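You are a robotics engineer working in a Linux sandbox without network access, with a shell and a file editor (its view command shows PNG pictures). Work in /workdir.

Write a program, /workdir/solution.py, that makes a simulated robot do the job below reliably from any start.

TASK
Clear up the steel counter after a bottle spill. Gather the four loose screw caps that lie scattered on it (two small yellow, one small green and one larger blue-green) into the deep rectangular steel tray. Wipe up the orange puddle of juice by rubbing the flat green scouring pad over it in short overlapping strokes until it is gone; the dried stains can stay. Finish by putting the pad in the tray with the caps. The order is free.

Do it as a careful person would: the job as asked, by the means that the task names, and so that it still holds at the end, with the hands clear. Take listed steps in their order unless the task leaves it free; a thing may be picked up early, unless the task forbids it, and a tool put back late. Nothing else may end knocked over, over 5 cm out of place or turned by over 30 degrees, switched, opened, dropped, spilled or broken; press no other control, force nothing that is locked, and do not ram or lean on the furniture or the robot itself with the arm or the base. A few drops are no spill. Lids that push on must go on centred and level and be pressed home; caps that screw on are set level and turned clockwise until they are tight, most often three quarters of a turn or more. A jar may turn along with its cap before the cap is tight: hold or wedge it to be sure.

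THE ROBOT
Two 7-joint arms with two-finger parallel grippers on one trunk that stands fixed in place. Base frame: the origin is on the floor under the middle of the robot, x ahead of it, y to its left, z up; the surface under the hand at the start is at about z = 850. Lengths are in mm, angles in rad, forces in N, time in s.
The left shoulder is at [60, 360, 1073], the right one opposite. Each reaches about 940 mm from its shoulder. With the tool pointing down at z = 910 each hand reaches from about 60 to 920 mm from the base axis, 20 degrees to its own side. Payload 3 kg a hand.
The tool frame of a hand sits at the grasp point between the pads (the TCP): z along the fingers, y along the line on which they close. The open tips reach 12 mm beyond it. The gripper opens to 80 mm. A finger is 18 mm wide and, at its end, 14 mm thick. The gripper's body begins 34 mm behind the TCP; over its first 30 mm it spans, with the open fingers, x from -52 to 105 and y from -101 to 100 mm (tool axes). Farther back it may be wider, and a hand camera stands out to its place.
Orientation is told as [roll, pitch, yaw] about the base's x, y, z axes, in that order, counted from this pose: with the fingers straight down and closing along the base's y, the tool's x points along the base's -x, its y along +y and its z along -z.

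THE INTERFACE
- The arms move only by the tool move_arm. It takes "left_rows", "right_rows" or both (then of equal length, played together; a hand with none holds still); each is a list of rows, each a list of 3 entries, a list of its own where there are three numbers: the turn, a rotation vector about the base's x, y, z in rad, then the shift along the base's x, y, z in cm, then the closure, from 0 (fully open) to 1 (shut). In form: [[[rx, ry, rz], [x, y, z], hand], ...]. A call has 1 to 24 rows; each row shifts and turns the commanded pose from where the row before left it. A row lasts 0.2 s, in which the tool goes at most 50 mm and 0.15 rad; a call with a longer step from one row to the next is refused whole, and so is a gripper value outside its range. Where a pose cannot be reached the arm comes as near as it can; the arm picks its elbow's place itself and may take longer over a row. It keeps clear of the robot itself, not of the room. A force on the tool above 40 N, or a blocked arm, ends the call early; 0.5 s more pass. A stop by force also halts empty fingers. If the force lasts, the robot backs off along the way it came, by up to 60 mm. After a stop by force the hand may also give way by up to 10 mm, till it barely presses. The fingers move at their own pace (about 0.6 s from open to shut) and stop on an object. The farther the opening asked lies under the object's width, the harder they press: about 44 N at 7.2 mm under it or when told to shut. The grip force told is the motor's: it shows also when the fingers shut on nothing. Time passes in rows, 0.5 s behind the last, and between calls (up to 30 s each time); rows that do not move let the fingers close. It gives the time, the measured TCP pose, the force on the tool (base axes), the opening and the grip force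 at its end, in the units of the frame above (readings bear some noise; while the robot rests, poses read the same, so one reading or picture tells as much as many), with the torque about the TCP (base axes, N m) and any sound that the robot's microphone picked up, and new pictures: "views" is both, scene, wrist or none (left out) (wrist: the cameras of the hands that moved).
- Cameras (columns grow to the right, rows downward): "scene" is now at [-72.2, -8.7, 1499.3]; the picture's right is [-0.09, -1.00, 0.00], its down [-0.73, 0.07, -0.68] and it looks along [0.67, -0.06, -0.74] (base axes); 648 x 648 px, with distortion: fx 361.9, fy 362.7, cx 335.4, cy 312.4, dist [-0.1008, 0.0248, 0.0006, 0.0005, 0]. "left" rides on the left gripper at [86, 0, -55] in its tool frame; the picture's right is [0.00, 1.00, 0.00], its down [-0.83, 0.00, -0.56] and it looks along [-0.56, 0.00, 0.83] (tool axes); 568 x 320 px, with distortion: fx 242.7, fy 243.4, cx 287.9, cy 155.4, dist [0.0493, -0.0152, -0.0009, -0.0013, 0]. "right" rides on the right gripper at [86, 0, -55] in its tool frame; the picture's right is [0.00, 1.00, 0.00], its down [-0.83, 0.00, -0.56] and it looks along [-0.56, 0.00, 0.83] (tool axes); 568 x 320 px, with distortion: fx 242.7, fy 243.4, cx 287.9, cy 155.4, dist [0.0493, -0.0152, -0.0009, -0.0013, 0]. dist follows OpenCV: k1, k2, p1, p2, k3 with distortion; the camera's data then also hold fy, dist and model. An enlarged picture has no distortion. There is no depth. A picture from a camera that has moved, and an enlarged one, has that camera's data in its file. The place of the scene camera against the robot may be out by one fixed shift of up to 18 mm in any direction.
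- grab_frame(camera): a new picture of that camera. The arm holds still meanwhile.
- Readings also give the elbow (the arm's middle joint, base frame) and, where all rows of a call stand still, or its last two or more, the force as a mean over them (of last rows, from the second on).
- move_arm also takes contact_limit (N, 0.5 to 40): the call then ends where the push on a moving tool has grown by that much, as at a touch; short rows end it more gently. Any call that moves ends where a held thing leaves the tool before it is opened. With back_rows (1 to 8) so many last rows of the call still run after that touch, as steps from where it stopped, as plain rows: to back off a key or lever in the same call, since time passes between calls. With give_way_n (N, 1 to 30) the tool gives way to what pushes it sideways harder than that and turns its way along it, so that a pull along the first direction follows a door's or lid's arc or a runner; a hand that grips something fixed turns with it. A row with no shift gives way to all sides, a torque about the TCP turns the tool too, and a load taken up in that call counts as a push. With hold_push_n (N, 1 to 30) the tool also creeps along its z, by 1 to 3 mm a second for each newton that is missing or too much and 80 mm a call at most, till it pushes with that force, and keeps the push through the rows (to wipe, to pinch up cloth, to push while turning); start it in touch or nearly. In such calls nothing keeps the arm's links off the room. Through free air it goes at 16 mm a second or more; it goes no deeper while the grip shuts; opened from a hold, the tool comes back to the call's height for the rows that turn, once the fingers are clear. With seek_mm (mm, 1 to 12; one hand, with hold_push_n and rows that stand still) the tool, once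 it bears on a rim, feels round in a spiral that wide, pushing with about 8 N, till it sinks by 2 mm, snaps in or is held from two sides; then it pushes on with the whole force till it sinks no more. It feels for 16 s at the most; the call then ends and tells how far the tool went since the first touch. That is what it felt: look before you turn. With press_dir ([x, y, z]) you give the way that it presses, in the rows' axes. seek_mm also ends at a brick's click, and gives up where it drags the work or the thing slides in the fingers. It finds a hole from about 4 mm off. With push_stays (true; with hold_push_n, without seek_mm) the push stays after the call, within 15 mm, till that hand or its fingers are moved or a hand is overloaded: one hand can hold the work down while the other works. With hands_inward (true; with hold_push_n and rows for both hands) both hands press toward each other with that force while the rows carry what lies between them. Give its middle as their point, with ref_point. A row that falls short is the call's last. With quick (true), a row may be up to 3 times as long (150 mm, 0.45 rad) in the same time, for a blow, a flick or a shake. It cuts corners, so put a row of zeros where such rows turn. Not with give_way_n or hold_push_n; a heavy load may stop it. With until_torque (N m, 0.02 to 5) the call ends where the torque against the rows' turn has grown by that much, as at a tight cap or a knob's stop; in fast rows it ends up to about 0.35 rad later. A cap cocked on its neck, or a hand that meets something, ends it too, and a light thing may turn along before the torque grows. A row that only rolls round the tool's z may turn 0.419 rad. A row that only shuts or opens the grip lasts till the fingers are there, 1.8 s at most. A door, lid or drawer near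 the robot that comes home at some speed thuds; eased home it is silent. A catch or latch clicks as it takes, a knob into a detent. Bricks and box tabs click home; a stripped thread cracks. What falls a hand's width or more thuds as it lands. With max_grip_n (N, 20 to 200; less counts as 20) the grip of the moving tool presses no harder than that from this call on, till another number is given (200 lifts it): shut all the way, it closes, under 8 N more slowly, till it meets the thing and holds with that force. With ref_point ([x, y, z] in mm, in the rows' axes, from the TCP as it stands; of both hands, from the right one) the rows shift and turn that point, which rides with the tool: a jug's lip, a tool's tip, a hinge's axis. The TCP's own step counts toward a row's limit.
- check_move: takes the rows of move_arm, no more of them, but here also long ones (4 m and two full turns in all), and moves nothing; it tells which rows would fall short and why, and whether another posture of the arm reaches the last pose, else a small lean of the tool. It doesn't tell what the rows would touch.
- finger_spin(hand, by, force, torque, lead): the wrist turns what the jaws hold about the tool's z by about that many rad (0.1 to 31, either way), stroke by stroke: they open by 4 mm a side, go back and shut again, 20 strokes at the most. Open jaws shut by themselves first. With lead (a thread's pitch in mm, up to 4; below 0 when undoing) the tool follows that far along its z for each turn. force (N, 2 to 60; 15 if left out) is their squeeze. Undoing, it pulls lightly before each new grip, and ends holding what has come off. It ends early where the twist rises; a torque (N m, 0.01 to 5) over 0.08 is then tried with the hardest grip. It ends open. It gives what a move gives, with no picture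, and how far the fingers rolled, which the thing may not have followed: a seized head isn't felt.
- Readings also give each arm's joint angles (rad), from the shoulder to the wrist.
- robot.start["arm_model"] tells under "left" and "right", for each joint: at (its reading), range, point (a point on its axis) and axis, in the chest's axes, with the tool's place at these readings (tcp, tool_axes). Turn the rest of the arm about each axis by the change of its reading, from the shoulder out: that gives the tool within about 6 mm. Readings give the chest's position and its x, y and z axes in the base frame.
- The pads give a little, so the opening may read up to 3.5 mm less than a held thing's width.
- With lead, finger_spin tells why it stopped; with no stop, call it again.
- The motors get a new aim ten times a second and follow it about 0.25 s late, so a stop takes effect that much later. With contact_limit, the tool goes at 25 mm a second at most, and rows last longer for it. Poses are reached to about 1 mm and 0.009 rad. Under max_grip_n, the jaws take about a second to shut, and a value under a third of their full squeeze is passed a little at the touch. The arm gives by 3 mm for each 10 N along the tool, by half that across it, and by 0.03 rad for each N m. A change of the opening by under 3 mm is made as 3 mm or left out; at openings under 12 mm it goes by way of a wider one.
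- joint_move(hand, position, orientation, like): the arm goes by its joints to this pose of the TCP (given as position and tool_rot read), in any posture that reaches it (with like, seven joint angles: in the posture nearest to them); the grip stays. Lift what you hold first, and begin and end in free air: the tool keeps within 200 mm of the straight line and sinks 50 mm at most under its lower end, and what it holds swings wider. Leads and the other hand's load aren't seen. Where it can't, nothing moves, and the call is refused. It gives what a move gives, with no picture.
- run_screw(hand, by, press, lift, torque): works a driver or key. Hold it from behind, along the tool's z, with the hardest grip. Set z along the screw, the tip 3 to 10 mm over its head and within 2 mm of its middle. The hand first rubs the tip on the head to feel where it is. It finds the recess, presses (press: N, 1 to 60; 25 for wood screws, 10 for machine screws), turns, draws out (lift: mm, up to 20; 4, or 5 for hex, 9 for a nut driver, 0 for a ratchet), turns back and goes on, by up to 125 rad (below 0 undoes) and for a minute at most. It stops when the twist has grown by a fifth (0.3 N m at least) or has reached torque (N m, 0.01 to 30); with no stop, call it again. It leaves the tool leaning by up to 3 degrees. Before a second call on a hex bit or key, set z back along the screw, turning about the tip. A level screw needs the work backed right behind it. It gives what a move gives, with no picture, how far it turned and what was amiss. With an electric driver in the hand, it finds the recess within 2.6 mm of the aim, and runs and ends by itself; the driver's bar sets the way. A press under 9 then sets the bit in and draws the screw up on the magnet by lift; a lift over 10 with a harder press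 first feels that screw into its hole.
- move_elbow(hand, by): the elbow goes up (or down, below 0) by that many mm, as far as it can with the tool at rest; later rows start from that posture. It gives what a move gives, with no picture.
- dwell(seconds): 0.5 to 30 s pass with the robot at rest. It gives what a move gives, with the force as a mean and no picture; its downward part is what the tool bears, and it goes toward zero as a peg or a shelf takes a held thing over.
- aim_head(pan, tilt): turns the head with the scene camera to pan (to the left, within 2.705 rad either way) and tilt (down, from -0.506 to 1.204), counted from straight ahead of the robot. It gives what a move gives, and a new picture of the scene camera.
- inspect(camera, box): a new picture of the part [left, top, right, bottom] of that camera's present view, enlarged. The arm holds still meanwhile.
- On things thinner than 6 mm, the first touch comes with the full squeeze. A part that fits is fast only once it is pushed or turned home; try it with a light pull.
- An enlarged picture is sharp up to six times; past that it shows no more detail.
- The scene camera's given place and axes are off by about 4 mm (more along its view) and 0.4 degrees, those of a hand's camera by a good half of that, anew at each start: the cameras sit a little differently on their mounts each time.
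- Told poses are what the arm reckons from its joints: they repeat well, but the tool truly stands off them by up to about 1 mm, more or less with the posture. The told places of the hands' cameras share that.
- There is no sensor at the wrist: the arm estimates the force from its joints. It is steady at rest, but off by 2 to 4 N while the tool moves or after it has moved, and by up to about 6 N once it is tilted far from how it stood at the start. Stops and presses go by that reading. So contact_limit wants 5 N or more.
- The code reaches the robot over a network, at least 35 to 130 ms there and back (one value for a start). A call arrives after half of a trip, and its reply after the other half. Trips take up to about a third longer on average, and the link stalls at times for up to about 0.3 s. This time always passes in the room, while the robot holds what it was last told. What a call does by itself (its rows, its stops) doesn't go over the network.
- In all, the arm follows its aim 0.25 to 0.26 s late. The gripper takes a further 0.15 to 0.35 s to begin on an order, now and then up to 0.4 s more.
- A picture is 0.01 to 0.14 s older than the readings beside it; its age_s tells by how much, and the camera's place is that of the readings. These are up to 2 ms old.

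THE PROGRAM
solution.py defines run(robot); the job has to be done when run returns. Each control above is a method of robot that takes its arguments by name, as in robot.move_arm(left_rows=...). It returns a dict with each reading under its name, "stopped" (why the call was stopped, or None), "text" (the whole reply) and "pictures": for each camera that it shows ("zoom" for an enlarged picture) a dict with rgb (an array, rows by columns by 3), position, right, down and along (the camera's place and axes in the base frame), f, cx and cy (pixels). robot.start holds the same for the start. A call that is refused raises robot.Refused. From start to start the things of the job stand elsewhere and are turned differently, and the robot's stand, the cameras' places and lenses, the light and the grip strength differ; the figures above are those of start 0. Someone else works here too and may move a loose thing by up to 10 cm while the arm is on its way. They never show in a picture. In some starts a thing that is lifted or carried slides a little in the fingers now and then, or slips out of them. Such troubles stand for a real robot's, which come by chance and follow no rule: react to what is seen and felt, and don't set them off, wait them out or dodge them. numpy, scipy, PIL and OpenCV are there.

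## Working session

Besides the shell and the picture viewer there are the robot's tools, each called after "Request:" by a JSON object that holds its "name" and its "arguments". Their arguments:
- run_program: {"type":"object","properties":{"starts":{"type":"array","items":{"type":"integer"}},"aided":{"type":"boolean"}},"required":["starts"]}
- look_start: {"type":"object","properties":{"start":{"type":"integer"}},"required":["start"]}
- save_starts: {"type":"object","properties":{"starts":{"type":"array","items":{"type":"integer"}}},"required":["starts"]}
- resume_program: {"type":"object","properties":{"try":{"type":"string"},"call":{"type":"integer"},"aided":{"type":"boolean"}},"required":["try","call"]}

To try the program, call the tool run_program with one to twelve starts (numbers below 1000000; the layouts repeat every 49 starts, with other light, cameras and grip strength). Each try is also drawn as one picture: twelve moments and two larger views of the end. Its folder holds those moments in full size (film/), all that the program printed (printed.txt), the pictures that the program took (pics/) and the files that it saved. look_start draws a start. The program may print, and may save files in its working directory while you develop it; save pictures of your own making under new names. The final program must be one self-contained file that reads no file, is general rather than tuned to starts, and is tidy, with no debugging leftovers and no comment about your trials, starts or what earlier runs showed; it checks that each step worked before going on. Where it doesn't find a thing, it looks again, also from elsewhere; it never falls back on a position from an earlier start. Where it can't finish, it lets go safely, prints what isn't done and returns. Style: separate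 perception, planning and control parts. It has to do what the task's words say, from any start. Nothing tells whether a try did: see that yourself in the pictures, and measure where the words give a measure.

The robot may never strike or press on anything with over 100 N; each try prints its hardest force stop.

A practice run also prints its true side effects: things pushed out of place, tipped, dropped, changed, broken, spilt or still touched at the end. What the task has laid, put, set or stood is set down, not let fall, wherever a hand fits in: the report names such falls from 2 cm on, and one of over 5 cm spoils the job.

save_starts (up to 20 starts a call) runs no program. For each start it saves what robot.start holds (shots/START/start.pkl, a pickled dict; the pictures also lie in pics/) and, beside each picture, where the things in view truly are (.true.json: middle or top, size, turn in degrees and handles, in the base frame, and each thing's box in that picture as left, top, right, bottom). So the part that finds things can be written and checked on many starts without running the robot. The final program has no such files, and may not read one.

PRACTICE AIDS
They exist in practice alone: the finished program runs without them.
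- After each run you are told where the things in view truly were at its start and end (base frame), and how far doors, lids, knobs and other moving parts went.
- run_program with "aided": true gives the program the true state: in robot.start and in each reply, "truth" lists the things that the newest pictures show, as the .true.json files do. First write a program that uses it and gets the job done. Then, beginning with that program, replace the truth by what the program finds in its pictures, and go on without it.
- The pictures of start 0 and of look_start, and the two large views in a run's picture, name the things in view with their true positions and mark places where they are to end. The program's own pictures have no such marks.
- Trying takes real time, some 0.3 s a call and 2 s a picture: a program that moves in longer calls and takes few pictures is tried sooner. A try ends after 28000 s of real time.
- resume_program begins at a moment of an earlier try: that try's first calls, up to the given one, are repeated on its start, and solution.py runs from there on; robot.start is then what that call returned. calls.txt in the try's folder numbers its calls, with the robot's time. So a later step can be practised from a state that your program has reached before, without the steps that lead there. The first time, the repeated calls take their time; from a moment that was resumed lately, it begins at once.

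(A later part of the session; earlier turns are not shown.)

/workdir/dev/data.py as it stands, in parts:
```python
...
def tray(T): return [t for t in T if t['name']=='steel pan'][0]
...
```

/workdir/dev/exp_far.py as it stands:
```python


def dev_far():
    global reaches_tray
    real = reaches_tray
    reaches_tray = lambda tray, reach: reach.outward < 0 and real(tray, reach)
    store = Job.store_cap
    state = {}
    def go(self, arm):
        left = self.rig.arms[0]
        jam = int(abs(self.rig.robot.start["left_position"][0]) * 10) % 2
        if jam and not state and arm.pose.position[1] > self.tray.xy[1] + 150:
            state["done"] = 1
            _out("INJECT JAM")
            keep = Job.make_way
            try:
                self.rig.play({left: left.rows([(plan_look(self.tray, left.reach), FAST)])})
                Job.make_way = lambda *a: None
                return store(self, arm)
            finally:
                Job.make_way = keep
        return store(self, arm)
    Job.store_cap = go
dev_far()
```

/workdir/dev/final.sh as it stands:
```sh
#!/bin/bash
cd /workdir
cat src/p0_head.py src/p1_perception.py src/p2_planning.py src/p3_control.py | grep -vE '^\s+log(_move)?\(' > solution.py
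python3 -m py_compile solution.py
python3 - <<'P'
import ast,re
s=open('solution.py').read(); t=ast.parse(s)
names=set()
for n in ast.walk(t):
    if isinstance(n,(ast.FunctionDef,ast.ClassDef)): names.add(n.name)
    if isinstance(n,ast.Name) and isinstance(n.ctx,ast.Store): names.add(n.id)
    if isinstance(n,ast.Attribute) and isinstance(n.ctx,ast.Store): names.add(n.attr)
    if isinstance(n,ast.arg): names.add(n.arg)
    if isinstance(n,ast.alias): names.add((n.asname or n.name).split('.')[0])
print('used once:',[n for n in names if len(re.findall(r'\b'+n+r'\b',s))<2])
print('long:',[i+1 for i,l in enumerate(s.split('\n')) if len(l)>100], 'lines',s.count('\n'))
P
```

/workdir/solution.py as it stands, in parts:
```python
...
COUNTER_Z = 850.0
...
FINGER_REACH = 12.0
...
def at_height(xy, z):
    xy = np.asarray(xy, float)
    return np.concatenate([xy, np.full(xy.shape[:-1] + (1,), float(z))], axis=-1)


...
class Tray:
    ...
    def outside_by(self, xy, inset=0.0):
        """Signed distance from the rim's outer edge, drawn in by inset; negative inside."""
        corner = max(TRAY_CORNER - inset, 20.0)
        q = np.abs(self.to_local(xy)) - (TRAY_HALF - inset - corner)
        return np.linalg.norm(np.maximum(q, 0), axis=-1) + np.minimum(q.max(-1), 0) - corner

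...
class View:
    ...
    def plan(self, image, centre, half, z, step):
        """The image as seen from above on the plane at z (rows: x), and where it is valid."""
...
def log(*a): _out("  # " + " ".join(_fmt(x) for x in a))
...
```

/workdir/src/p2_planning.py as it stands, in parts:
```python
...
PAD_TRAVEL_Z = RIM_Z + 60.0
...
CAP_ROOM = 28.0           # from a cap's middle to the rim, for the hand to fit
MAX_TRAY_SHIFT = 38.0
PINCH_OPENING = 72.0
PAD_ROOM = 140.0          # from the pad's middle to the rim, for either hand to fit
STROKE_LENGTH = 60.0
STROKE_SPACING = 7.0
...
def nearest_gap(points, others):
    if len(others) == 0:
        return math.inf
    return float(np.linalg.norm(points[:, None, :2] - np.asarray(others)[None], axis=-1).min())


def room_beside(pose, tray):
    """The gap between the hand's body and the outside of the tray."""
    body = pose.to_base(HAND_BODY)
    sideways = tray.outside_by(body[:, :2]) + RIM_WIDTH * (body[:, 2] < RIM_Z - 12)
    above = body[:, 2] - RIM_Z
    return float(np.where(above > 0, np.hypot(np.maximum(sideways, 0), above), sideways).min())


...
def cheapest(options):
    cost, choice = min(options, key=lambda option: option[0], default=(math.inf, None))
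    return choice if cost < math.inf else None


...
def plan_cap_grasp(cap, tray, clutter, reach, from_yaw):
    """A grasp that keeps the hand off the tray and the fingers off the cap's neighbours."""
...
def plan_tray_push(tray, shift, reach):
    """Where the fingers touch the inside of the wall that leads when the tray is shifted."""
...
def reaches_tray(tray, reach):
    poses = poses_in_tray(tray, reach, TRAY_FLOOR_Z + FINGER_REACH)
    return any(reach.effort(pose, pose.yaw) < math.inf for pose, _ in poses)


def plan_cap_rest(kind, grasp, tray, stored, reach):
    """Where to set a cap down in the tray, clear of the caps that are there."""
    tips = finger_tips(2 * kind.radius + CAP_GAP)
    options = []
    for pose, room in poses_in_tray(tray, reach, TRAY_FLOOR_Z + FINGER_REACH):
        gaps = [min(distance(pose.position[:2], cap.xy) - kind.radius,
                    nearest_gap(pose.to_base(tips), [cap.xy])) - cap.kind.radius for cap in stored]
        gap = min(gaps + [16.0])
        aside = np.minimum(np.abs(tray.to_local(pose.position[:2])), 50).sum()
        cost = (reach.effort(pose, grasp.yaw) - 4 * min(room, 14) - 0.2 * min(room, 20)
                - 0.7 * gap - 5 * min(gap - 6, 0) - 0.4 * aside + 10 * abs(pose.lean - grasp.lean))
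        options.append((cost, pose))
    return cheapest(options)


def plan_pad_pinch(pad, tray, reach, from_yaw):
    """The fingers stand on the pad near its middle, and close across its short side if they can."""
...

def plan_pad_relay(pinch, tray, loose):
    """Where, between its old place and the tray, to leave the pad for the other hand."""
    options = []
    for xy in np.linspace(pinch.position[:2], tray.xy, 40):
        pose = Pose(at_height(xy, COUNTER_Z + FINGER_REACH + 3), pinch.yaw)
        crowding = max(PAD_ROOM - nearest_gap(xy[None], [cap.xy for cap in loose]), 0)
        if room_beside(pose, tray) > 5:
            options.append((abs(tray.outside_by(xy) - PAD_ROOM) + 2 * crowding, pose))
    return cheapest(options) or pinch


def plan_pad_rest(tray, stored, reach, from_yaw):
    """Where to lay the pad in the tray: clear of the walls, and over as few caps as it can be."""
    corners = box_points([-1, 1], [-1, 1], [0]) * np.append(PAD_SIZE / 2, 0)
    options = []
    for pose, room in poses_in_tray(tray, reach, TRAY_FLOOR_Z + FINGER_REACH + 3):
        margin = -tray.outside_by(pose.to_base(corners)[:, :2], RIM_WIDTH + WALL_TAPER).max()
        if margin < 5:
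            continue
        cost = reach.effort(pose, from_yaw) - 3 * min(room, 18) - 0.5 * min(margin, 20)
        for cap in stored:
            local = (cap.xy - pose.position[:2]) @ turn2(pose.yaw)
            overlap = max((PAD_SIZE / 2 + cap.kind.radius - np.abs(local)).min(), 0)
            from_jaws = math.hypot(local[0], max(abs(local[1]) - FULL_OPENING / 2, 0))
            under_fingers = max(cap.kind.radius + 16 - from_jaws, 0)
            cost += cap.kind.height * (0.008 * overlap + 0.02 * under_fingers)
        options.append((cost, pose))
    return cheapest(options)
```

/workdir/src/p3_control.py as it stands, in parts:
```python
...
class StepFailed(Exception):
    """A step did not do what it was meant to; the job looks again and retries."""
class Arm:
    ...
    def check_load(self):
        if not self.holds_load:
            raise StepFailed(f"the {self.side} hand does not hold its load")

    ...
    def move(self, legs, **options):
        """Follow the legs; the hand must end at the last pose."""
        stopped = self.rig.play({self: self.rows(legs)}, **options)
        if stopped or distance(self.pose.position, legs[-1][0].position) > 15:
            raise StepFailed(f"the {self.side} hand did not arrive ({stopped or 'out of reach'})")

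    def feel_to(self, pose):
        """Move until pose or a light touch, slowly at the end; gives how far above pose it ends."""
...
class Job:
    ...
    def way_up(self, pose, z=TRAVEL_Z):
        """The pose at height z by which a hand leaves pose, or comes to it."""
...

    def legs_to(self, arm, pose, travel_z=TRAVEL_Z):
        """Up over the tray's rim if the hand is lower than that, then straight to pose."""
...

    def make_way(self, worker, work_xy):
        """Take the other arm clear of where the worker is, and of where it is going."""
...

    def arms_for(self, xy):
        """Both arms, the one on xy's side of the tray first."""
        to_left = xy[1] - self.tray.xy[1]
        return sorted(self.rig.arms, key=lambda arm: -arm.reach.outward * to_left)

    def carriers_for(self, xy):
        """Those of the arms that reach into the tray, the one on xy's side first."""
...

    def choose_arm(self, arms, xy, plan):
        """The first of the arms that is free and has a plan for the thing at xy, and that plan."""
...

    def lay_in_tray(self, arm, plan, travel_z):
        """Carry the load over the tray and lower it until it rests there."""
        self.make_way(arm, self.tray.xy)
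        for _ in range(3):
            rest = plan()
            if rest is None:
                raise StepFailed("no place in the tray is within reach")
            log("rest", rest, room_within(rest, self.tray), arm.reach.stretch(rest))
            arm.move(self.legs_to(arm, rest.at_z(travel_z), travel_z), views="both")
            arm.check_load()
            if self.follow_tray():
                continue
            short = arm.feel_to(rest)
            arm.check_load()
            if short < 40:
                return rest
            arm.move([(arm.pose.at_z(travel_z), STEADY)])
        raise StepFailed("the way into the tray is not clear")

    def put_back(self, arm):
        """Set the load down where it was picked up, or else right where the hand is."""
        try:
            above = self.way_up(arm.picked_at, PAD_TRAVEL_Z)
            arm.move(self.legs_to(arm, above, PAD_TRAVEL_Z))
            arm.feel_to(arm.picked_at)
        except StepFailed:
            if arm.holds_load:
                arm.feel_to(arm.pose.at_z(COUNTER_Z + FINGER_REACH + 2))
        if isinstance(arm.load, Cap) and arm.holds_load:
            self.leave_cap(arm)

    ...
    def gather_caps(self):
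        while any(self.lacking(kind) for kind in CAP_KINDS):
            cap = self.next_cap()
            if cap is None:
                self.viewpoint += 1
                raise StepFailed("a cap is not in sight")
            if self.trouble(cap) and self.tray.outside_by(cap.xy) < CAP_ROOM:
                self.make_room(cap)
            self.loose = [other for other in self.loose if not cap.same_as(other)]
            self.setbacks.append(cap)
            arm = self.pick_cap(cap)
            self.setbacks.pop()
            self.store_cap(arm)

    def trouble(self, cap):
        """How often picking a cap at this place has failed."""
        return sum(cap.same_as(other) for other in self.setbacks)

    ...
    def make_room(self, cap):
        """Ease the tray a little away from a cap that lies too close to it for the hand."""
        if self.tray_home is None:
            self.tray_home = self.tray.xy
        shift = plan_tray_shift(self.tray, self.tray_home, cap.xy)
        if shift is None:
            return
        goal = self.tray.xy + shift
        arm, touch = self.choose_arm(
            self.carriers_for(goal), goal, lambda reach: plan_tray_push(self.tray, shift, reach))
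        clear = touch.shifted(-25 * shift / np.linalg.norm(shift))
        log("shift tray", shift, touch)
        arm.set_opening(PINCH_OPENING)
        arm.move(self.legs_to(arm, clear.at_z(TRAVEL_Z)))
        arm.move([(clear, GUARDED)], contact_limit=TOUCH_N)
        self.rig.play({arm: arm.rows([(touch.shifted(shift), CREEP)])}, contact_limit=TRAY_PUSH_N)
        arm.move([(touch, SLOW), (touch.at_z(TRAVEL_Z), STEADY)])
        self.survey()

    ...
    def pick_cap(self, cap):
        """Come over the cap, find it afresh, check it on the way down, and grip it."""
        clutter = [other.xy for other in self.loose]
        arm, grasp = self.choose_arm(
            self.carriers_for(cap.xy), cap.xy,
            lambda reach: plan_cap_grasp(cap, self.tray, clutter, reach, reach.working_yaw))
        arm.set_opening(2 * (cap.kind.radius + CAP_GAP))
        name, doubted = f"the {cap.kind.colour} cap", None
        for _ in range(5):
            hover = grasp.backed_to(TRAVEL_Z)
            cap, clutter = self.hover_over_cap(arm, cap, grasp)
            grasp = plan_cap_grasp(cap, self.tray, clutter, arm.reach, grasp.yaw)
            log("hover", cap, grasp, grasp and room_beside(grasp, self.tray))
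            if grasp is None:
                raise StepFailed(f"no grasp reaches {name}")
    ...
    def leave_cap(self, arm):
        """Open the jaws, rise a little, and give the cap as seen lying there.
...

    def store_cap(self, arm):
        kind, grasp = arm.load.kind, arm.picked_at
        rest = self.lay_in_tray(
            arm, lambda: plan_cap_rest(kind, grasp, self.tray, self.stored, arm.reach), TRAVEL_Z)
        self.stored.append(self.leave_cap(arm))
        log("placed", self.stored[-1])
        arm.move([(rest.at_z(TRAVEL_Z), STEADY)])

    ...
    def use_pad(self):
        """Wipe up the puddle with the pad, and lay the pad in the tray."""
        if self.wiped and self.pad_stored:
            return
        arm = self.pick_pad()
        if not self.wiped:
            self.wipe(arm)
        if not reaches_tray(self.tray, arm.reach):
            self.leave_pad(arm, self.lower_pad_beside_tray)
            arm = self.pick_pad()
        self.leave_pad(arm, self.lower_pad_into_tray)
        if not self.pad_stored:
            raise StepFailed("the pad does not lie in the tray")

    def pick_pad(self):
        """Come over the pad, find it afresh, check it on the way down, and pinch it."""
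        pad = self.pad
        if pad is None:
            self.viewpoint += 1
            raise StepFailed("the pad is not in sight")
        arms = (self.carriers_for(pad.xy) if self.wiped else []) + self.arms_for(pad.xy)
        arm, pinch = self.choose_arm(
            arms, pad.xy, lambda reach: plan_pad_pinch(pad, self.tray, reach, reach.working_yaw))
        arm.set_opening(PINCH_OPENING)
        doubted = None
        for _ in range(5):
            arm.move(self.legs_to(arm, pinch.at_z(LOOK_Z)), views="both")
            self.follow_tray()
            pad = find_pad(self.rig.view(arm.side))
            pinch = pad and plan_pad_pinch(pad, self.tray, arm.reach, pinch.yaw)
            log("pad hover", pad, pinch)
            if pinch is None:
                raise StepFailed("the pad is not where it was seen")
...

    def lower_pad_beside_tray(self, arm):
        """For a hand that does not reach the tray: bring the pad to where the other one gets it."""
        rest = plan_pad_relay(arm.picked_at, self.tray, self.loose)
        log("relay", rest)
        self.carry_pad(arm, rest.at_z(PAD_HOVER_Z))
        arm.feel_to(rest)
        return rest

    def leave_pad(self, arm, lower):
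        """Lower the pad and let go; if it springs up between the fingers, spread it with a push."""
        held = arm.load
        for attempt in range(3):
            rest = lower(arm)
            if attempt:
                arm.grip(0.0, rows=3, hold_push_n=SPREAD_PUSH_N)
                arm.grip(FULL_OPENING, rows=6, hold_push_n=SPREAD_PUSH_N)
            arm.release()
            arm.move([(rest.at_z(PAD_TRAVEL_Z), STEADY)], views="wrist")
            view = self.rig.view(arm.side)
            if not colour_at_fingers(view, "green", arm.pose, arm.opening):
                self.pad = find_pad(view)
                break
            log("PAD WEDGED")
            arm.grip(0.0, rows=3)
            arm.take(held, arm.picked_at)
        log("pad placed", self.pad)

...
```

View /workdir/runs/032_start3805/film.png

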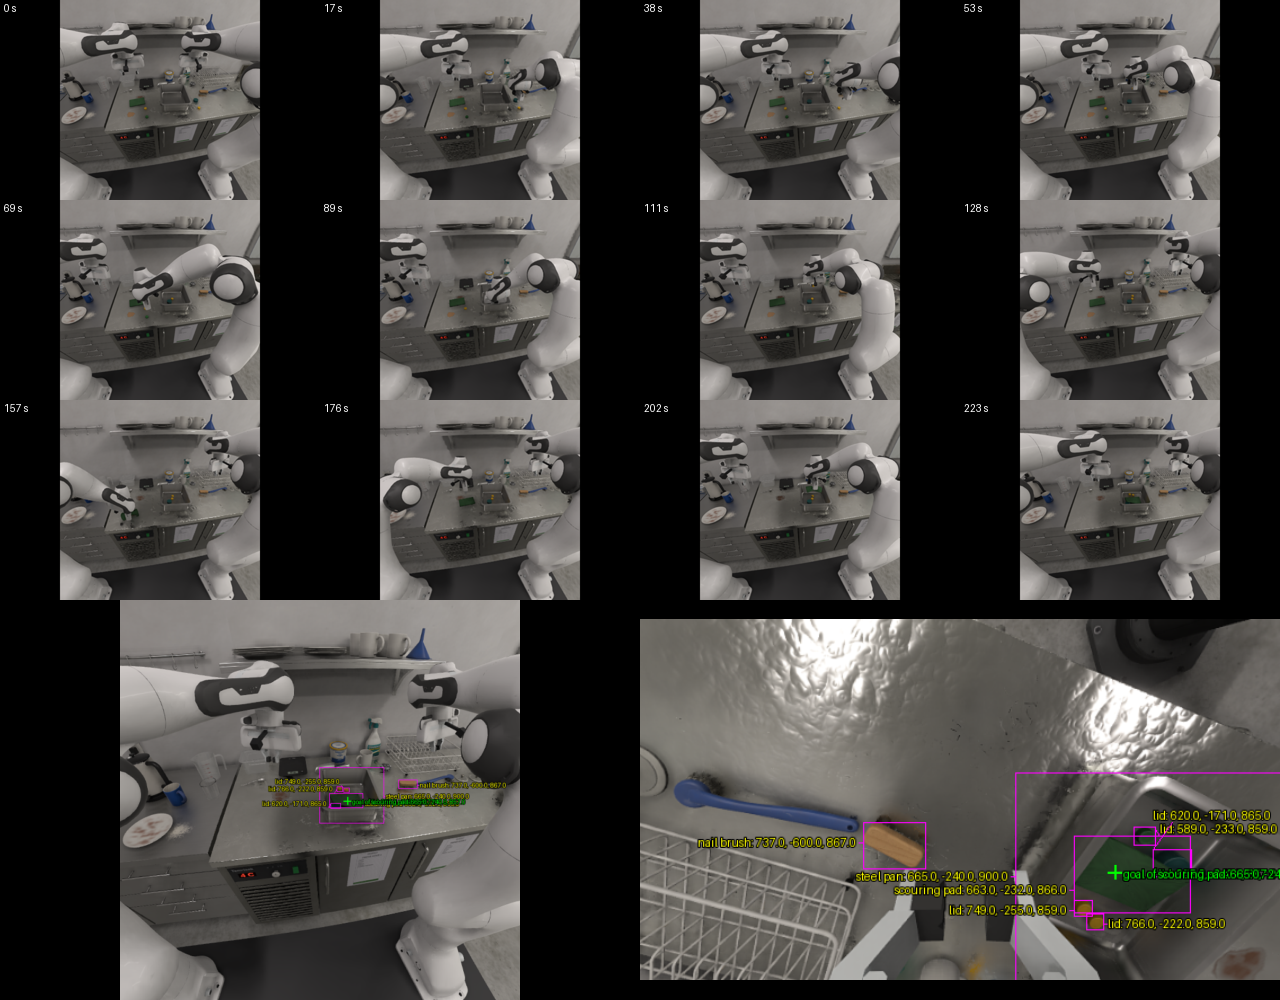

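```bash
cd /workdir; python3 - <<'E'
def sub(path, old, new):
    s=open(path).read(); assert s.count(old)==1,(s.count(old),old); open(path,'w').write(s.replace(old,new))
P='src/p2_planning.py'; C='src/p3_control.py'
s=open(P).read()
a=s.index('def plan_pad_relay'); b=s.index('def plan_pad_rest')
open(P,'w').write(s[:a]+s[b:])
sub(P,'''PAD_ROOM = 140.0          # from the pad's middle to the rim, for either hand to fit
''','')
sub(P,'''MAX_TRAY_SHIFT''' + ''' = 38.0
''','''RELAY_ROOM = 140.0        # the same for a hand that is turned any way
MAX_TRAY_SHIFT = 38.0
''')
sub(P,'''def plan_cap_rest(''','''def plan_relay(grasp, tray, far_xy, others):
    """A free place between far_xy and the tray, where one hand leaves a thing for the other."""
    options = []
    for xy in np.linspace(far_xy, tray.xy, 40):
        pose = replace(grasp, position=at_height(xy, COUNTER_Z + FINGER_REACH + 1))
        crowding = max(100.0 - nearest_gap(xy[None], others), 0)
        if room_beside(pose, tray) > 5:
            spare = tray.outside_by(xy) - RELAY_ROOM
            options.append((max(spare, -4 * spare) + 3 * crowding, pose))
    return cheapest(options) or grasp


def plan_cap_rest(''')
s=open(C).read()
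a=s.index('    def arms_for('); b=s.index('    def lay_in_tray(')
open(C,'w').write(s[:a]+'''    def choose_arm(self, xy, plan, for_tray):
        """The arm for a thing at xy, and its plan.

        For a thing that goes to the tray an arm that reaches there comes first; after that,
        the one on the thing's side of the tray.
        """
        def rank(arm):
            falls_short = for_tray and not reaches_tray(self.tray, arm.reach)
            return falls_short, arm.reach.outward * (self.tray.xy[1] - xy[1])

        for arm in sorted(self.rig.arms, key=rank):
            pose = arm.load is None and plan(arm.reach)
            if pose:
                self.make_way(arm, xy)
                return arm, pose
        raise StepFailed("neither hand can take the thing where it lies")

'''+s[b:])
sub(C,'''        goal = self.tray.xy + shift
        arm, touch = self.choose_arm(
            self.carriers_for(goal), goal, lambda reach: plan_tray_push(self.tray, shift, reach))
''','''        arm, touch = self.choose_arm(
            self.tray.xy + shift, lambda reach: plan_tray_push(self.tray, shift, reach),
            for_tray=True)
''')
sub(C,'''            self.carriers_for(cap.xy), cap.xy,
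            lambda reach: plan_cap_grasp(cap, self.tray, clutter, reach, reach.working_yaw))
''','''            cap.xy, lambda reach: plan_cap_grasp(cap, self.tray, clutter, reach, reach.working_yaw),
            for_tray=True)
''')
sub(C,'''        arms = (self.carriers_for(pad.xy) if self.wiped else []) + self.arms_for(pad.xy)
        arm, pinch = self.choose_arm(
            arms, pad.xy, lambda reach: plan_pad_pinch(pad, self.tray, reach, reach.working_yaw))
''','''        arm, pinch = self.choose_arm(
            pad.xy, lambda reach: plan_pad_pinch(pad, self.tray, reach, reach.working_yaw),
            for_tray=self.wiped)
''')
s=open(C).read()
a=s.index('    def lower_pad_beside_tray('); b=s.index('    def leave_pad(')
open(C,'w').write(s[:a]+s[b:])
sub(C,'self.lower_pad_beside_tray','self.lay_beside_tray')
s=open(C).read().replace('lower_pad_into_tray','lay_pad_in_tray'); open(C,'w').write(s)
sub(C,'''    def put_back(self, arm):''','''    def lay_beside_tray(self, arm):
        """For a hand that does not reach the tray: lower its load where the other one gets it."""
        things = self.loose + [self.pad, None if self.wiped else self.puddle]
        others = [thing.xy for thing in things if thing]
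        rest = plan_relay(arm.picked_at, self.tray, (self.puddle or arm.load).xy, others)
        log("relay", rest, float(self.tray.outside_by(rest.position[:2])))
        arm.move(self.legs_to(arm, self.way_up(rest, PAD_TRAVEL_Z), PAD_TRAVEL_Z))
        arm.feel_to(rest)
        arm.check_load()
        return rest

    def put_back(self, arm):''')
sub(C,'''            self.setbacks.pop()
            self.store_cap(arm)
''','''            self.setbacks.pop()
            if reaches_tray(self.tray, arm.reach):
                self.store_cap(arm)
            else:
                self.pass_cap_on(arm)
''')
sub(C,'''    def store_cap(self, arm):''','''    def pass_cap_on(self, arm):
        """Leave the cap for the other hand; this counts as a setback, so that it is not endless."""
        self.lay_beside_tray(arm)
        cap = self.leave_cap(arm)
        self.loose.append(cap)
        self.setbacks.append(cap)

    def store_cap(self, arm):''')
E
dev/final.sh; dev/build.sh; cat dev/exp_far.py >> solution.py; python3 -m py_compile solution.py; grep -h "hold1[1-9].0 $" runs/0[12]*/log.txt runs/03*/log.txt | awk '{for(i=1;i<=NF;i++){if($i~/^w=/)w=substr($i,3); if($i~/^hold/)h=$i}; print h, (w>1.5?"ok":"miss")}' | sort | uniq -c
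```

```text
used once: []
long: [] lines 1522
      1 hold11.0 miss
     58 hold11.0 ok
      2 hold12.0 ok
      2 hold13.0 ok
```

Request:
{"name": "run_program", "arguments": {"starts": [9,23,28,7,4,1,26,3854], "aided": true}}

```text
start 9: the program ran to its end; ended at 261 s after 91 calls; force stops 0; side effects: none; picture: runs/033_start9/film.png
truly, at the start (base frame, mm): lid middle [375.0, 130.0, 855.0], turned -90.0 degrees; steel pan middle [518.0, -92.0, 900.0], turned -95.0 degrees; lid middle [405.0, -350.0, 855.0], turned -90.0 degrees; lid middle [505.0, -360.0, 861.0], turned -90.0 degrees; lid middle [475.0, 140.0, 855.0], turned -90.0 degrees; scouring pad middle [650.0, 220.0, 855.0]; teaspoon middle [785.0, 350.0, 857.0], turned -80.0 degrees; clear tub lid middle [935.0, 340.0, 956.0], turned -87.0 degrees; mug middle [890.0, -280.0, 1497.0], turned -140.0 degrees; tumbler middle [770.0, 550.0, 896.0], turned -90.0 degrees; side plate middle [950.0, -80.0, 1460.0], turned -113.0 degrees; side plate middle [950.0, -80.0, 1466.0], turned -69.0 degrees; clear tub middle [935.0, 340.0, 900.0], turned -87.0 degrees; side plate middle [950.0, -80.0, 1472.0], turned -88.0 degrees; side plate middle [950.0, -80.0, 1479.0], turned -115.0 degrees
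truly, at the end (base frame, mm): lid middle [533.0, -61.0, 859.0], turned -67.0 degrees; steel pan middle [518.0, -92.0, 900.0], turned -95.0 degrees; lid middle [569.0, -128.0, 865.0], turned -177.0 degrees; lid middle [495.0, -44.0, 859.0], turned 14.0 degrees; scouring pad middle [502.0, -122.0, 873.0]; nail brush middle [615.0, -500.0, 867.0], turned -102.0 degrees
truly, parts that move: kitchen scale tare button slides from 0 (shut) to 2 (open) mm: -0 at the start, -0 to -0 on the way, -0 at the end; fridge power switch turns from -9 (shut) to 9 (open) degrees: 9 at the start, 9 to 9 on the way, 9 at the end; fridge thermostat dial turns from -60 (shut) to 60 (open) degrees: 0 at the start, 0 to 0 on the way, 0 at the end; first fridge door turns from 0 (shut) to 105 (open) degrees: 0 at the start, 0 to 0 on the way, 0 at the end
The caps and the pad are in the tray, and the puddle is wiped up.

start 23: the program ran to its end; ended at 228 s after 81 calls; force stops 0; side effects: none; picture: runs/033_start23/film.png
truly, at the start (base frame, mm): lid middle [366.0, 30.0, 855.0], turned -90.0 degrees; steel pan middle [541.0, -203.0, 900.0], turned -78.0 degrees; lid middle [396.0, -450.0, 855.0], turned -90.0 degrees; lid middle [496.0, -460.0, 861.0], turned -90.0 degrees; lid middle [466.0, 40.0, 855.0], turned -90.0 degrees; scouring pad middle [650.0, 120.0, 855.0]; nail brush middle [606.0, -600.0, 867.0], turned -102.0 degrees; teaspoon middle [776.0, 250.0, 857.0], turned -80.0 degrees
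truly, at the end (base frame, mm): lid middle [573.0, -264.0, 859.0], turned -83.0 degrees; steel pan middle [541.0, -203.0, 900.0], turned -78.0 degrees; lid middle [509.0, -272.0, 859.0], turned 46.0 degrees; lid middle [584.0, -169.0, 865.0], turned -173.0 degrees; lid middle [509.0, -155.0, 859.0], turned 138.0 degrees; scouring pad middle [524.0, -191.0, 871.0]; nail brush middle [606.0, -600.0, 867.0], turned -102.0 degrees
truly, parts that move: kitchen scale tare button slides from 0 (shut) to 2 (open) mm: -0 at the start, -0 to -0 on the way, -0 at the end; fridge power switch turns from -9 (shut) to 9 (open) degrees: 9 at the start, 9 to 9 on the way, 9 at the end; fridge thermostat dial turns from -60 (shut) to 60 (open) degrees: 0 at the start, 0 to 0 on the way, 0 at the end; first fridge door turns from 0 (shut) to 105 (open) degrees: 0 at the start, 0 to 0 on the way, 0 at the end
The caps and the pad are in the tray, and the puddle is wiped up.

start 28: the program ran to its end; ended at 581 s after 207 calls; force stops 0; side effects: none; picture: runs/033_start28/film.png
truly, at the start (base frame, mm): lid middle [447.0, 80.0, 855.0], turned -90.0 degrees; steel pan middle [530.0, -156.0, 900.0], turned -75.0 degrees; lid middle [477.0, -400.0, 855.0], turned -90.0 degrees; lid middle [577.0, -410.0, 861.0], turned -90.0 degrees; lid middle [547.0, 90.0, 855.0], turned -90.0 degrees; scouring pad middle [650.0, 170.0, 855.0]; teaspoon middle [857.0, 300.0, 857.0], turned -80.0 degrees; tumbler middle [770.0, 500.0, 896.0], turned -90.0 degrees
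truly, at the end (base frame, mm): steel pan middle [530.0, -156.0, 900.0], turned -75.0 degrees; lid middle [568.0, -76.0, 859.0], turned -115.0 degrees; lid middle [492.0, -54.0, 865.0], turned 80.0 degrees; lid middle [482.0, -197.0, 859.0], turned 24.0 degrees; scouring pad middle [551.0, -140.0, 864.0]
truly, parts that move: first fridge door turns from 0 (shut) to 105 (open) degrees: 0 at the start, 0 to 0 on the way, 0 at the end; fridge power switch turns from -9 (shut) to 9 (open) degrees: 9 at the start, 9 to 9 on the way, 9 at the end; fridge thermostat dial turns from -60 (shut) to 60 (open) degrees: 0 at the start, 0 to 0 on the way, 0 at the end; kitchen scale tare button slides from 0 (shut) to 2 (open) mm: -0 at the start, -0 to -0 on the way, -0 at the end
Looking again: the right hand did not arrive (stopped in row 7 (right hand): the held thing left the tool; the commanded pose is now the measured one).
Looking again: the right hand does not hold its load.
Looking again: the right hand does not hold its load.
Looking again: the right hand does not hold its load.
Looking again: the right hand does not hold its load.
Looking again: the right hand does not hold its load.
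Looking again: a cap is not in sight.
Looking again: a cap is not in sight.
The caps and the pad are in the tray, and the puddle is wiped up.

start 7: the program ran to its end; ended at 220 s after 80 calls; force stops 0; side effects: none; picture: runs/033_start7/film.png
truly, at the start (base frame, mm): lid middle [396.0, 130.0, 855.0], turned -90.0 degrees; steel pan middle [532.0, -101.0, 900.0], turned 149.0 degrees; lid middle [426.0, -350.0, 855.0], turned -90.0 degrees; lid middle [526.0, -360.0, 861.0], turned -90.0 degrees; lid middle [496.0, 140.0, 855.0], turned -90.0 degrees; scouring pad middle [650.0, 220.0, 855.0]; nail brush middle [636.0, -500.0, 867.0], turned -102.0 degrees
truly, at the end (base frame, mm): lid middle [608.0, -165.0, 859.0], turned -147.0 degrees; steel pan middle [532.0, -101.0, 900.0], turned 149.0 degrees; lid middle [618.0, -137.0, 859.0], turned -107.0 degrees; lid middle [522.0, -29.0, 865.0], turned -127.0 degrees; lid middle [459.0, -65.0, 859.0], turned -160.0 degrees; scouring pad middle [535.0, -98.0, 866.0]; nail brush middle [636.0, -500.0, 867.0], turned -102.0 degrees
truly, parts that move: kitchen scale tare button slides from 0 (shut) to 2 (open) mm: -0 at the start, -0 to -0 on the way, -0 at the end; fridge power switch turns from -9 (shut) to 9 (open) degrees: 9 at the start, 9 to 9 on the way, 9 at the end; fridge thermostat dial turns from -60 (shut) to 60 (open) degrees: 0 at the start, 0 to 0 on the way, 0 at the end; first fridge door turns from 0 (shut) to 105 (open) degrees: 0 at the start, 0 to 0 on the way, 0 at the end
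The caps and the pad are in the tray, and the puddle is wiped up.

start 4: the program ran to its end; ended at 257 s after 92 calls; force stops 0; side effects: none; picture: runs/033_start4/film.png
truly, at the start (base frame, mm): lid middle [334.0, 130.0, 855.0], turned -90.0 degrees; steel pan middle [497.0, -62.0, 900.0], turned 169.0 degrees; lid middle [364.0, -350.0, 855.0], turned -90.0 degrees; lid middle [464.0, -360.0, 861.0], turned -90.0 degrees; lid middle [434.0, 140.0, 855.0], turned -90.0 degrees; scouring pad middle [600.0, 220.0, 855.0]; dinner plate middle [900.0, 190.0, 1462.0], turned -113.0 degrees; teaspoon middle [744.0, 350.0, 857.0], turned -80.0 degrees; clear tub lid middle [894.0, 340.0, 956.0], turned -87.0 degrees; nail brush middle [574.0, -500.0, 867.0], turned -102.0 degrees; used mug middle [824.0, -320.0, 897.0], turned 110.0 degrees; hand scoop middle [794.0, -120.0, 871.0], turned -85.0 degrees; kitchen scale tare button middle [788.0, 65.0, 869.0], slid to -0.0 (shut 0.0, open 2.0)
truly, at the end (base frame, mm): lid middle [588.0, -88.0, 859.0], turned -94.0 degrees; steel pan middle [497.0, -62.0, 900.0], turned 169.0 degrees; lid middle [572.0, -66.0, 859.0], turned -108.0 degrees; lid middle [467.0, 10.0, 865.0], turned -133.0 degrees; lid middle [418.0, -50.0, 859.0], turned -1.0 degrees; scouring pad middle [502.0, -52.0, 866.0]; nail brush middle [574.0, -500.0, 867.0], turned -102.0 degrees
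truly, parts that move: kitchen scale tare button slides from 0 (shut) to 2 (open) mm: -0 at the start, -0 to -0 on the way, -0 at the end; fridge power switch turns from -9 (shut) to 9 (open) degrees: 9 at the start, 9 to 9 on the way, 9 at the end; fridge thermostat dial turns from -60 (shut) to 60 (open) degrees: 0 at the start, 0 to 0 on the way, 0 at the end; first fridge door turns from 0 (shut) to 105 (open) degrees: 0 at the start, 0 to 0 on the way, 0 at the end
The caps and the pad are in the tray, and the puddle is wiped up.

start 1: the program ran to its end; ended at 356 s after 124 calls; force stops 0; side effects: none; picture: runs/033_start1/film.png
truly, at the start (base frame, mm): lid middle [431.0, 80.0, 855.0], turned -90.0 degrees; steel pan middle [536.0, -89.0, 900.0], turned 0.0 degrees; lid middle [461.0, -400.0, 855.0], turned -90.0 degrees; lid middle [561.0, -410.0, 861.0], turned -90.0 degrees; lid middle [531.0, 90.0, 855.0], turned -90.0 degrees; scouring pad middle [700.0, 170.0, 855.0]; mug middle [940.0, -330.0, 1497.0], turned -140.0 degrees
truly, at the end (base frame, mm): lid middle [461.0, -87.0, 859.0], turned -1.0 degrees; steel pan middle [536.0, -89.0, 900.0], turned 0.0 degrees; lid middle [598.0, -78.0, 859.0], turned -87.0 degrees; lid middle [491.0, -23.0, 865.0], turned -104.0 degrees; lid middle [622.0, -89.0, 859.0], turned 161.0 degrees; scouring pad middle [533.0, -80.0, 867.0]; nail brush middle [671.0, -550.0, 867.0], turned -102.0 degrees
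truly, parts that move: kitchen scale tare button slides from 0 (shut) to 2 (open) mm: -0 at the start, -0 to -0 on the way, -0 at the end; fridge power switch turns from -9 (shut) to 9 (open) degrees: 9 at the start, 9 to 9 on the way, 9 at the end; fridge thermostat dial turns from -60 (shut) to 60 (open) degrees: 0 at the start, 0 to 0 on the way, 0 at the end; first fridge door turns from 0 (shut) to 105 (open) degrees: 0 at the start, 0 to 0 on the way, 0 at the end
Looking again: the green cap does not keep its place.
Looking again: the green cap is not where it was set down.
The caps and the pad are in the tray, and the puddle is wiped up.

start 26: the program ran to its end; ended at 347 s after 123 calls; force stops 0; side effects: none; picture: runs/033_start26/film.png
truly, at the start (base frame, mm): lid middle [368.0, 80.0, 855.0], turned -90.0 degrees; steel pan middle [519.0, -101.0, 900.0], turned -175.0 degrees; lid middle [398.0, -400.0, 855.0], turned -90.0 degrees; lid middle [498.0, -410.0, 861.0], turned -90.0 degrees; lid middle [468.0, 90.0, 855.0], turned -90.0 degrees; scouring pad middle [650.0, 170.0, 855.0]
truly, at the end (base frame, mm): lid middle [613.0, -97.0, 859.0], turned 157.0 degrees; steel pan middle [519.0, -101.0, 900.0], turned -175.0 degrees; lid middle [586.0, -85.0, 859.0], turned -91.0 degrees; lid middle [465.0, -48.0, 865.0], turned -99.0 degrees; lid middle [449.0, -107.0, 859.0], turned -14.0 degrees; scouring pad middle [532.0, -90.0, 868.0]; nail brush middle [608.0, -550.0, 867.0], turned -102.0 degrees
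truly, parts that move: kitchen scale tare button slides from 0 (shut) to 2 (open) mm: -0 at the start, -0 to -0 on the way, -0 at the end; fridge power switch turns from -9 (shut) to 9 (open) degrees: 9 at the start, 9 to 9 on the way, 9 at the end; fridge thermostat dial turns from -60 (shut) to 60 (open) degrees: 0 at the start, 0 to 0 on the way, 0 at the end; first fridge door turns from 0 (shut) to 105 (open) degrees: 0 at the start, 0 to 0 on the way, 0 at the end
Looking again: the right hand does not hold its load.
Looking again: the green cap is not where it was set down.
The caps and the pad are in the tray, and the puddle is wiped up.

start 3854: the program ran to its end; ended at 167 s after 130 calls; force stops 0; side effects: none; picture: runs/033_start3854/film.png
truly, at the start (base frame, mm): lid middle [497.0, 30.0, 855.0], turned -90.0 degrees; steel pan middle [665.0, -240.0, 900.0], turned -5.0 degrees; lid middle [527.0, -450.0, 855.0], turned -90.0 degrees; lid middle [627.0, -460.0, 861.0], turned -90.0 degrees; lid middle [597.0, 40.0, 855.0], turned -90.0 degrees; scouring pad middle [700.0, 120.0, 855.0]; nail brush middle [737.0, -600.0, 867.0], turned -102.0 degrees
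truly, at the end (base frame, mm): lid middle [496.0, 30.0, 855.0], turned -90.0 degrees; steel pan middle [665.0, -240.0, 900.0], turned -6.0 degrees; lid middle [691.0, -232.0, 859.0], turned -90.0 degrees; lid middle [644.0, -193.0, 865.0], turned -92.0 degrees; lid middle [597.0, 40.0, 855.0], turned -90.0 degrees; scouring pad middle [700.0, 120.0, 855.0]; fridge power switch middle [414.0, 40.0, 714.0], turned to 9.0 degrees (shut -9.0, open 9.0); fridge thermostat dial middle [406.0, 125.0, 712.0], turned to 0.0 degrees (shut -60.0, open 60.0)
truly, parts that move: kitchen scale tare button slides from 0 (shut) to 2 (open) mm: -0 at the start, -0 to -0 on the way, -0 at the end; fridge power switch turns from -9 (shut) to 9 (open) degrees: 9 at the start, 9 to 9 on the way, 9 at the end; fridge thermostat dial turns from -60 (shut) to 60 (open) degrees: 0 at the start, 0 to 0 on the way, 0 at the end; first fridge door turns from 0 (shut) to 105 (open) degrees: 0 at the start, 0 to 0 on the way, 0 at the end
d not arrive (out of reach).
Looking again: the left hand did not arrive (out of reach).
Looking again: the left hand did not arrive (out of reach).
Looking again: the left hand did not arrive (out of reach).
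Looking again: the left hand did not arrive (out of reach).
Looking again: the left hand did not arrive (out of reach).
Looking again: the left hand did not arrive (out of reach).
Looking again: the left hand did not arrive (out of reach).
Looking again: the left hand did not arrive (out of reach).
Looking again: the left hand did not arrive (out of reach).
Looking again: the left hand did not arrive (out of reach).
Looking again: the left hand did not arrive (out of reach).
Looking again: the left hand did not arrive (out of reach).
Looking again: the left hand did not arrive (out of reach).
Looking again: the left hand did not arrive (out of reach).
Looking again: the left hand did not arrive (out of reach).
Looking again: the left hand did not arrive (out of reach).
Looking again: the left hand did not arrive (out of reach).
Looking again: the left hand did not arrive (out of reach).
Looking again: the left hand did not arrive (out of reach).
Looking again: the left hand did not arrive (out of reach).
Looking again: the left hand did not arrive (out of reach).
Looking again: the left hand did not arrive (out of reach).
Looking again: the left hand did not arrive (out of reach).
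Looking again: the left hand did not arrive (out of reach).
Looking again: the left hand did not arrive (out of reach).
Looking again: the left hand did not arrive (out of reach).
Looking again: the left hand did not arrive (out of reach).
Looking again: the left hand did not arrive (out of reach).
Looking again: the left hand did not arrive (out of reach).
Looking again: the left hand did not arrive (out of reach).
Looking again: the left hand did not arrive (out of reach).
Looking again: the left hand did not arrive (out of reach).
Looking again: the left hand did not arrive (out of reach).
Looking again: the left hand did not arrive (out of reach).
Looking again: the left hand did not arrive (out of reach).
Looking again: the left hand did not arrive (out of reach).
Looking again: the left hand did not arrive (out of reach).
Looking again: the left hand did not arrive (out of reach).
Looking again: the left hand did not arrive (out of reach).
Not done: a yellow cap is not in the tray; a green cap is not in the tray; the puddle is not wiped up; the pad is not in the tray.
```

```bash
cd /workdir; grep -v "^      T" runs/033_start3854/log.txt | sed -n '40,100p' | cut -c1-260
```

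```text
[70] t=64.6 l Pose[ 556.5  325.9 1178.9]y-20l-14 F=[-4.6 -1.3 -1.5] w=13.6 g=0.0  
[73] t=66.8 r Pose[495.   29.1 995.1]y105l-0 F=[ 1.3 -0.7 -0.9] w=53.4 g=0.1  
  # tray fit Tray[ 664.6 -241.5]174.0 1.52 0.39
  # hover green[496.3  31.1]0.87x1 Pose[496.3  31.1 865.5]y105l0 29.92
[74] t=68.0 r Pose[496.7  30.6 994.7]y105l0 F=[-0.4 -0.3 -0.6] w=53.4 g=0.0  
[78] t=72.8 r Pose[496.7  30.4 888.7]y105l-0 F=[ 1.  -0.2  1.9] w=53.4 g=0.2 cont8.0 
  # near green[495.5  31.1]0.89x1
[80] t=74.9 r Pose[496.3  31.1 865.1]y105l-0 F=[1.  1.3 0.1] w=53.4 g=0.0 cont8.0 
[81] t=76.9 r Pose[496.1  31.1 865.2]y105l0 F=[ 0.6  1.  -0.1] w=26.5 g=22.4 max_25.0 
INJECT JAM
[84] t=79.5 l Pose[ 555.5   73.6 1180.8]y-20l-14 F=[-3.   0.9  1.9] w=13.6 g=0.1  
  # rest Pose[ 590.9 -232.6  865. ]y175l0 11.40 457.95
[87] t=80.9 r Pose[495.8  30.9 936.6]y105l0 F=[-0.2 -1.1 -1.1] w=26.5 g=22.9  
!! Looking again: the right hand did not arrive (out of reach).
[88] t=82.3 r Pose[495.8  31.  936.9]y105l0 F=[ 0.  -0.9 -0.9] w=26.5 g=22.0  
[89] t=83.1 r Pose[495.8  31.  936.9]y105l0 F=[ 0.  -0.9 -1. ] w=26.5 g=22.3  
[93] t=87.3 r Pose[496.   31.2 865.1]y105l-0 F=[ 1.9 -0.1  1.3] w=26.5 g=22.1 cont8.0 stopped in row 13 (right hand): the force on the tool changed by as much as was asked; the commanded pose now lies on the row's li
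[94] t=88.7 r Pose[496.   31.2 865.1]y105l-0 F=[ 1.7 -0.2  1. ] w=40.5 g=0.0  
[95] t=89.7 r Pose[496.1  30.8 895.5]y105l0 F=[ 1.2  0.  -2.5] w=40.5 g=0.1  
[97] t=91.3 r Pose[495.7  30.6 938. ]y105l-0 F=[ 0.9 -1.6 -2.4] w=40.5 g=0.1  
[98] t=92.9 l Pose[ 555.4   72.7 1180.8]y-20l-14 F=[-3.4  0.1 -0.5] w=13.6 g=0.1  
!! Looking again: the left hand did not arrive (out of reach).
[99] t=93.7 r Pose[495.7  30.7 938.3]y105l-0 F=[ 0.9 -1.6 -2.4] w=40.5 g=0.1  
[99] t=94.5 l Pose[ 555.5   72.8 1180.9]y-20l-14 F=[-3.4  0.2 -0.5] w=13.6 g=0.1  
!! Looking again: the left hand did not arrive (out of reach).
[100] t=95.3 r Pose[495.8  30.7 938.3]y105l-0 F=[ 0.9 -1.6 -2.4] w=40.5 g=0.0  
[100] t=96.1 l Pose[ 555.5   72.7 1180.9]y-20l-14 F=[-3.4  0.1 -0.5] w=13.6 g=0.1  
!! Looking again: the left hand did not arrive (out of reach).
[101] t=96.9 r Pose[495.7  30.7 938.3]y105l-0 F=[ 0.9 -1.6 -2.4] w=40.5 g=0.1  
[102] t=97.7 l Pose[ 555.5   72.7 1180.9]y-20l-14 F=[-3.5  0.1 -0.6] w=13.6 g=0.1  
!! Looking again: the left hand did not arrive (out of reach).
[102] t=98.5 r Pose[495.7  30.7 938.3]y105l-0 F=[ 0.9 -1.6 -2.4] w=40.5 g=0.2  
[103] t=99.3 l Pose[ 555.5   72.7 1180.9]y-20l-14 F=[-3.4  0.1 -0.6] w=13.6 g=0.1  
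!! Looking again: the left hand did not arrive (out of reach).
[104] t=100.1 r Pose[495.7  30.7 938.3]y105l-0 F=[ 0.9 -1.6 -2.4] w=40.5 g=0.2  
[104] t=100.9 l Pose[ 555.5   72.7 1180.9]y-20l-14 F=[-3.4  0.  -0.6] w=13.6 g=0.1  
!! Looking again: the left hand did not arrive (out of reach).
[105] t=101.7 r Pose[495.7  30.7 938.3]y105l-0 F=[ 0.9 -1.6 -2.5] w=40.5 g=0.2  
[106] t=102.5 l Pose[ 555.5   72.8 1180.9]y-20l-14 F=[-3.4  0.1 -0.7] w=13.6 g=0.2  
!! Looking again: the left hand did not arrive (out of reach).
[106] t=103.3 r Pose[495.7  30.7 938.3]y105l-0 F=[ 0.9 -1.6 -2.5] w=40.5 g=0.0  
[107] t=104.1 l Pose[ 555.5   72.7 1180.9]y-20l-14 F=[-3.4  0.1 -0.5] w=13.6 g=0.0  
!! Looking again: the left hand did not arrive (out of reach).
[108] t=104.9 r Pose[495.7  30.7 938.3]y105l-0 F=[ 0.9 -1.6 -2.5] w=40.5 g=0.0  
[108] t=105.7 l Pose[ 555.5   72.7 1180.9]y-20l-14 F=[-3.3  0.1 -0.6] w=13.6 g=0.1  
!! Looking again: the left hand did not arrive (out of reach).
[109] t=106.5 r Pose[495.7  30.7 938.3]y105l-0 F=[ 0.9 -1.6 -2.5] w=40.5 g=0.1  
[110] t=107.3 l Pose[ 555.5   72.7 1180.9]y-20l-14 F=[-3.4  0.1 -0.6] w=13.6 g=0.1  
!! Looking again: the left hand did not arrive (out of reach).
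[110] t=108.1 r Pose[495.7  30.7 938.3]y105l-0 F=[ 0.9 -1.6 -2.5] w=40.5 g=0.1  
[111] t=108.9 l Pose[ 555.4   72.7 1180.9]y-20l-14 F=[-3.3  0.  -0.7] w=13.6 g=0.1  
!! Looking again: the left hand did not arrive (out of reach).
[112] t=109.7 r Pose[495.7  30.7 938.3]y105l-0 F=[ 0.9 -1.6 -2.5] w=40.5 g=0.1  
[112] t=110.5 l Pose[ 555.5   72.7 1180.9]y-20l-14 F=[-3.3  0.1 -0.6] w=13.6 g=0.0  
!! Looking again: the left hand did not arrive (out of reach).
[113] t=111.3 r Pose[495.7  30.7 938.3]y105l-0 F=[ 0.9 -1.6 -2.5] w=40.5 g=0.1  
[114] t=112.1 l Pose[ 555.5   72.8 1180.9]y-20l-14 F=[-3.5  0.1 -0.6] w=13.6 g=0.1  
!! Looking again: the left hand did not arrive (out of reach).
[114] t=112.9 r Pose[495.7  30.7 938.3]y105l-0 F=[ 0.9 -1.6 -2.5] w=40.5 g=0.1  
[115] t=113.7 l Pose[ 555.5   72.7 1180.9]y-20l-14 F=[-3.4  0.1 -0.6] w=13.6 g=0.0  
!! Looking again: the left hand did not arrive (out of reach).
```

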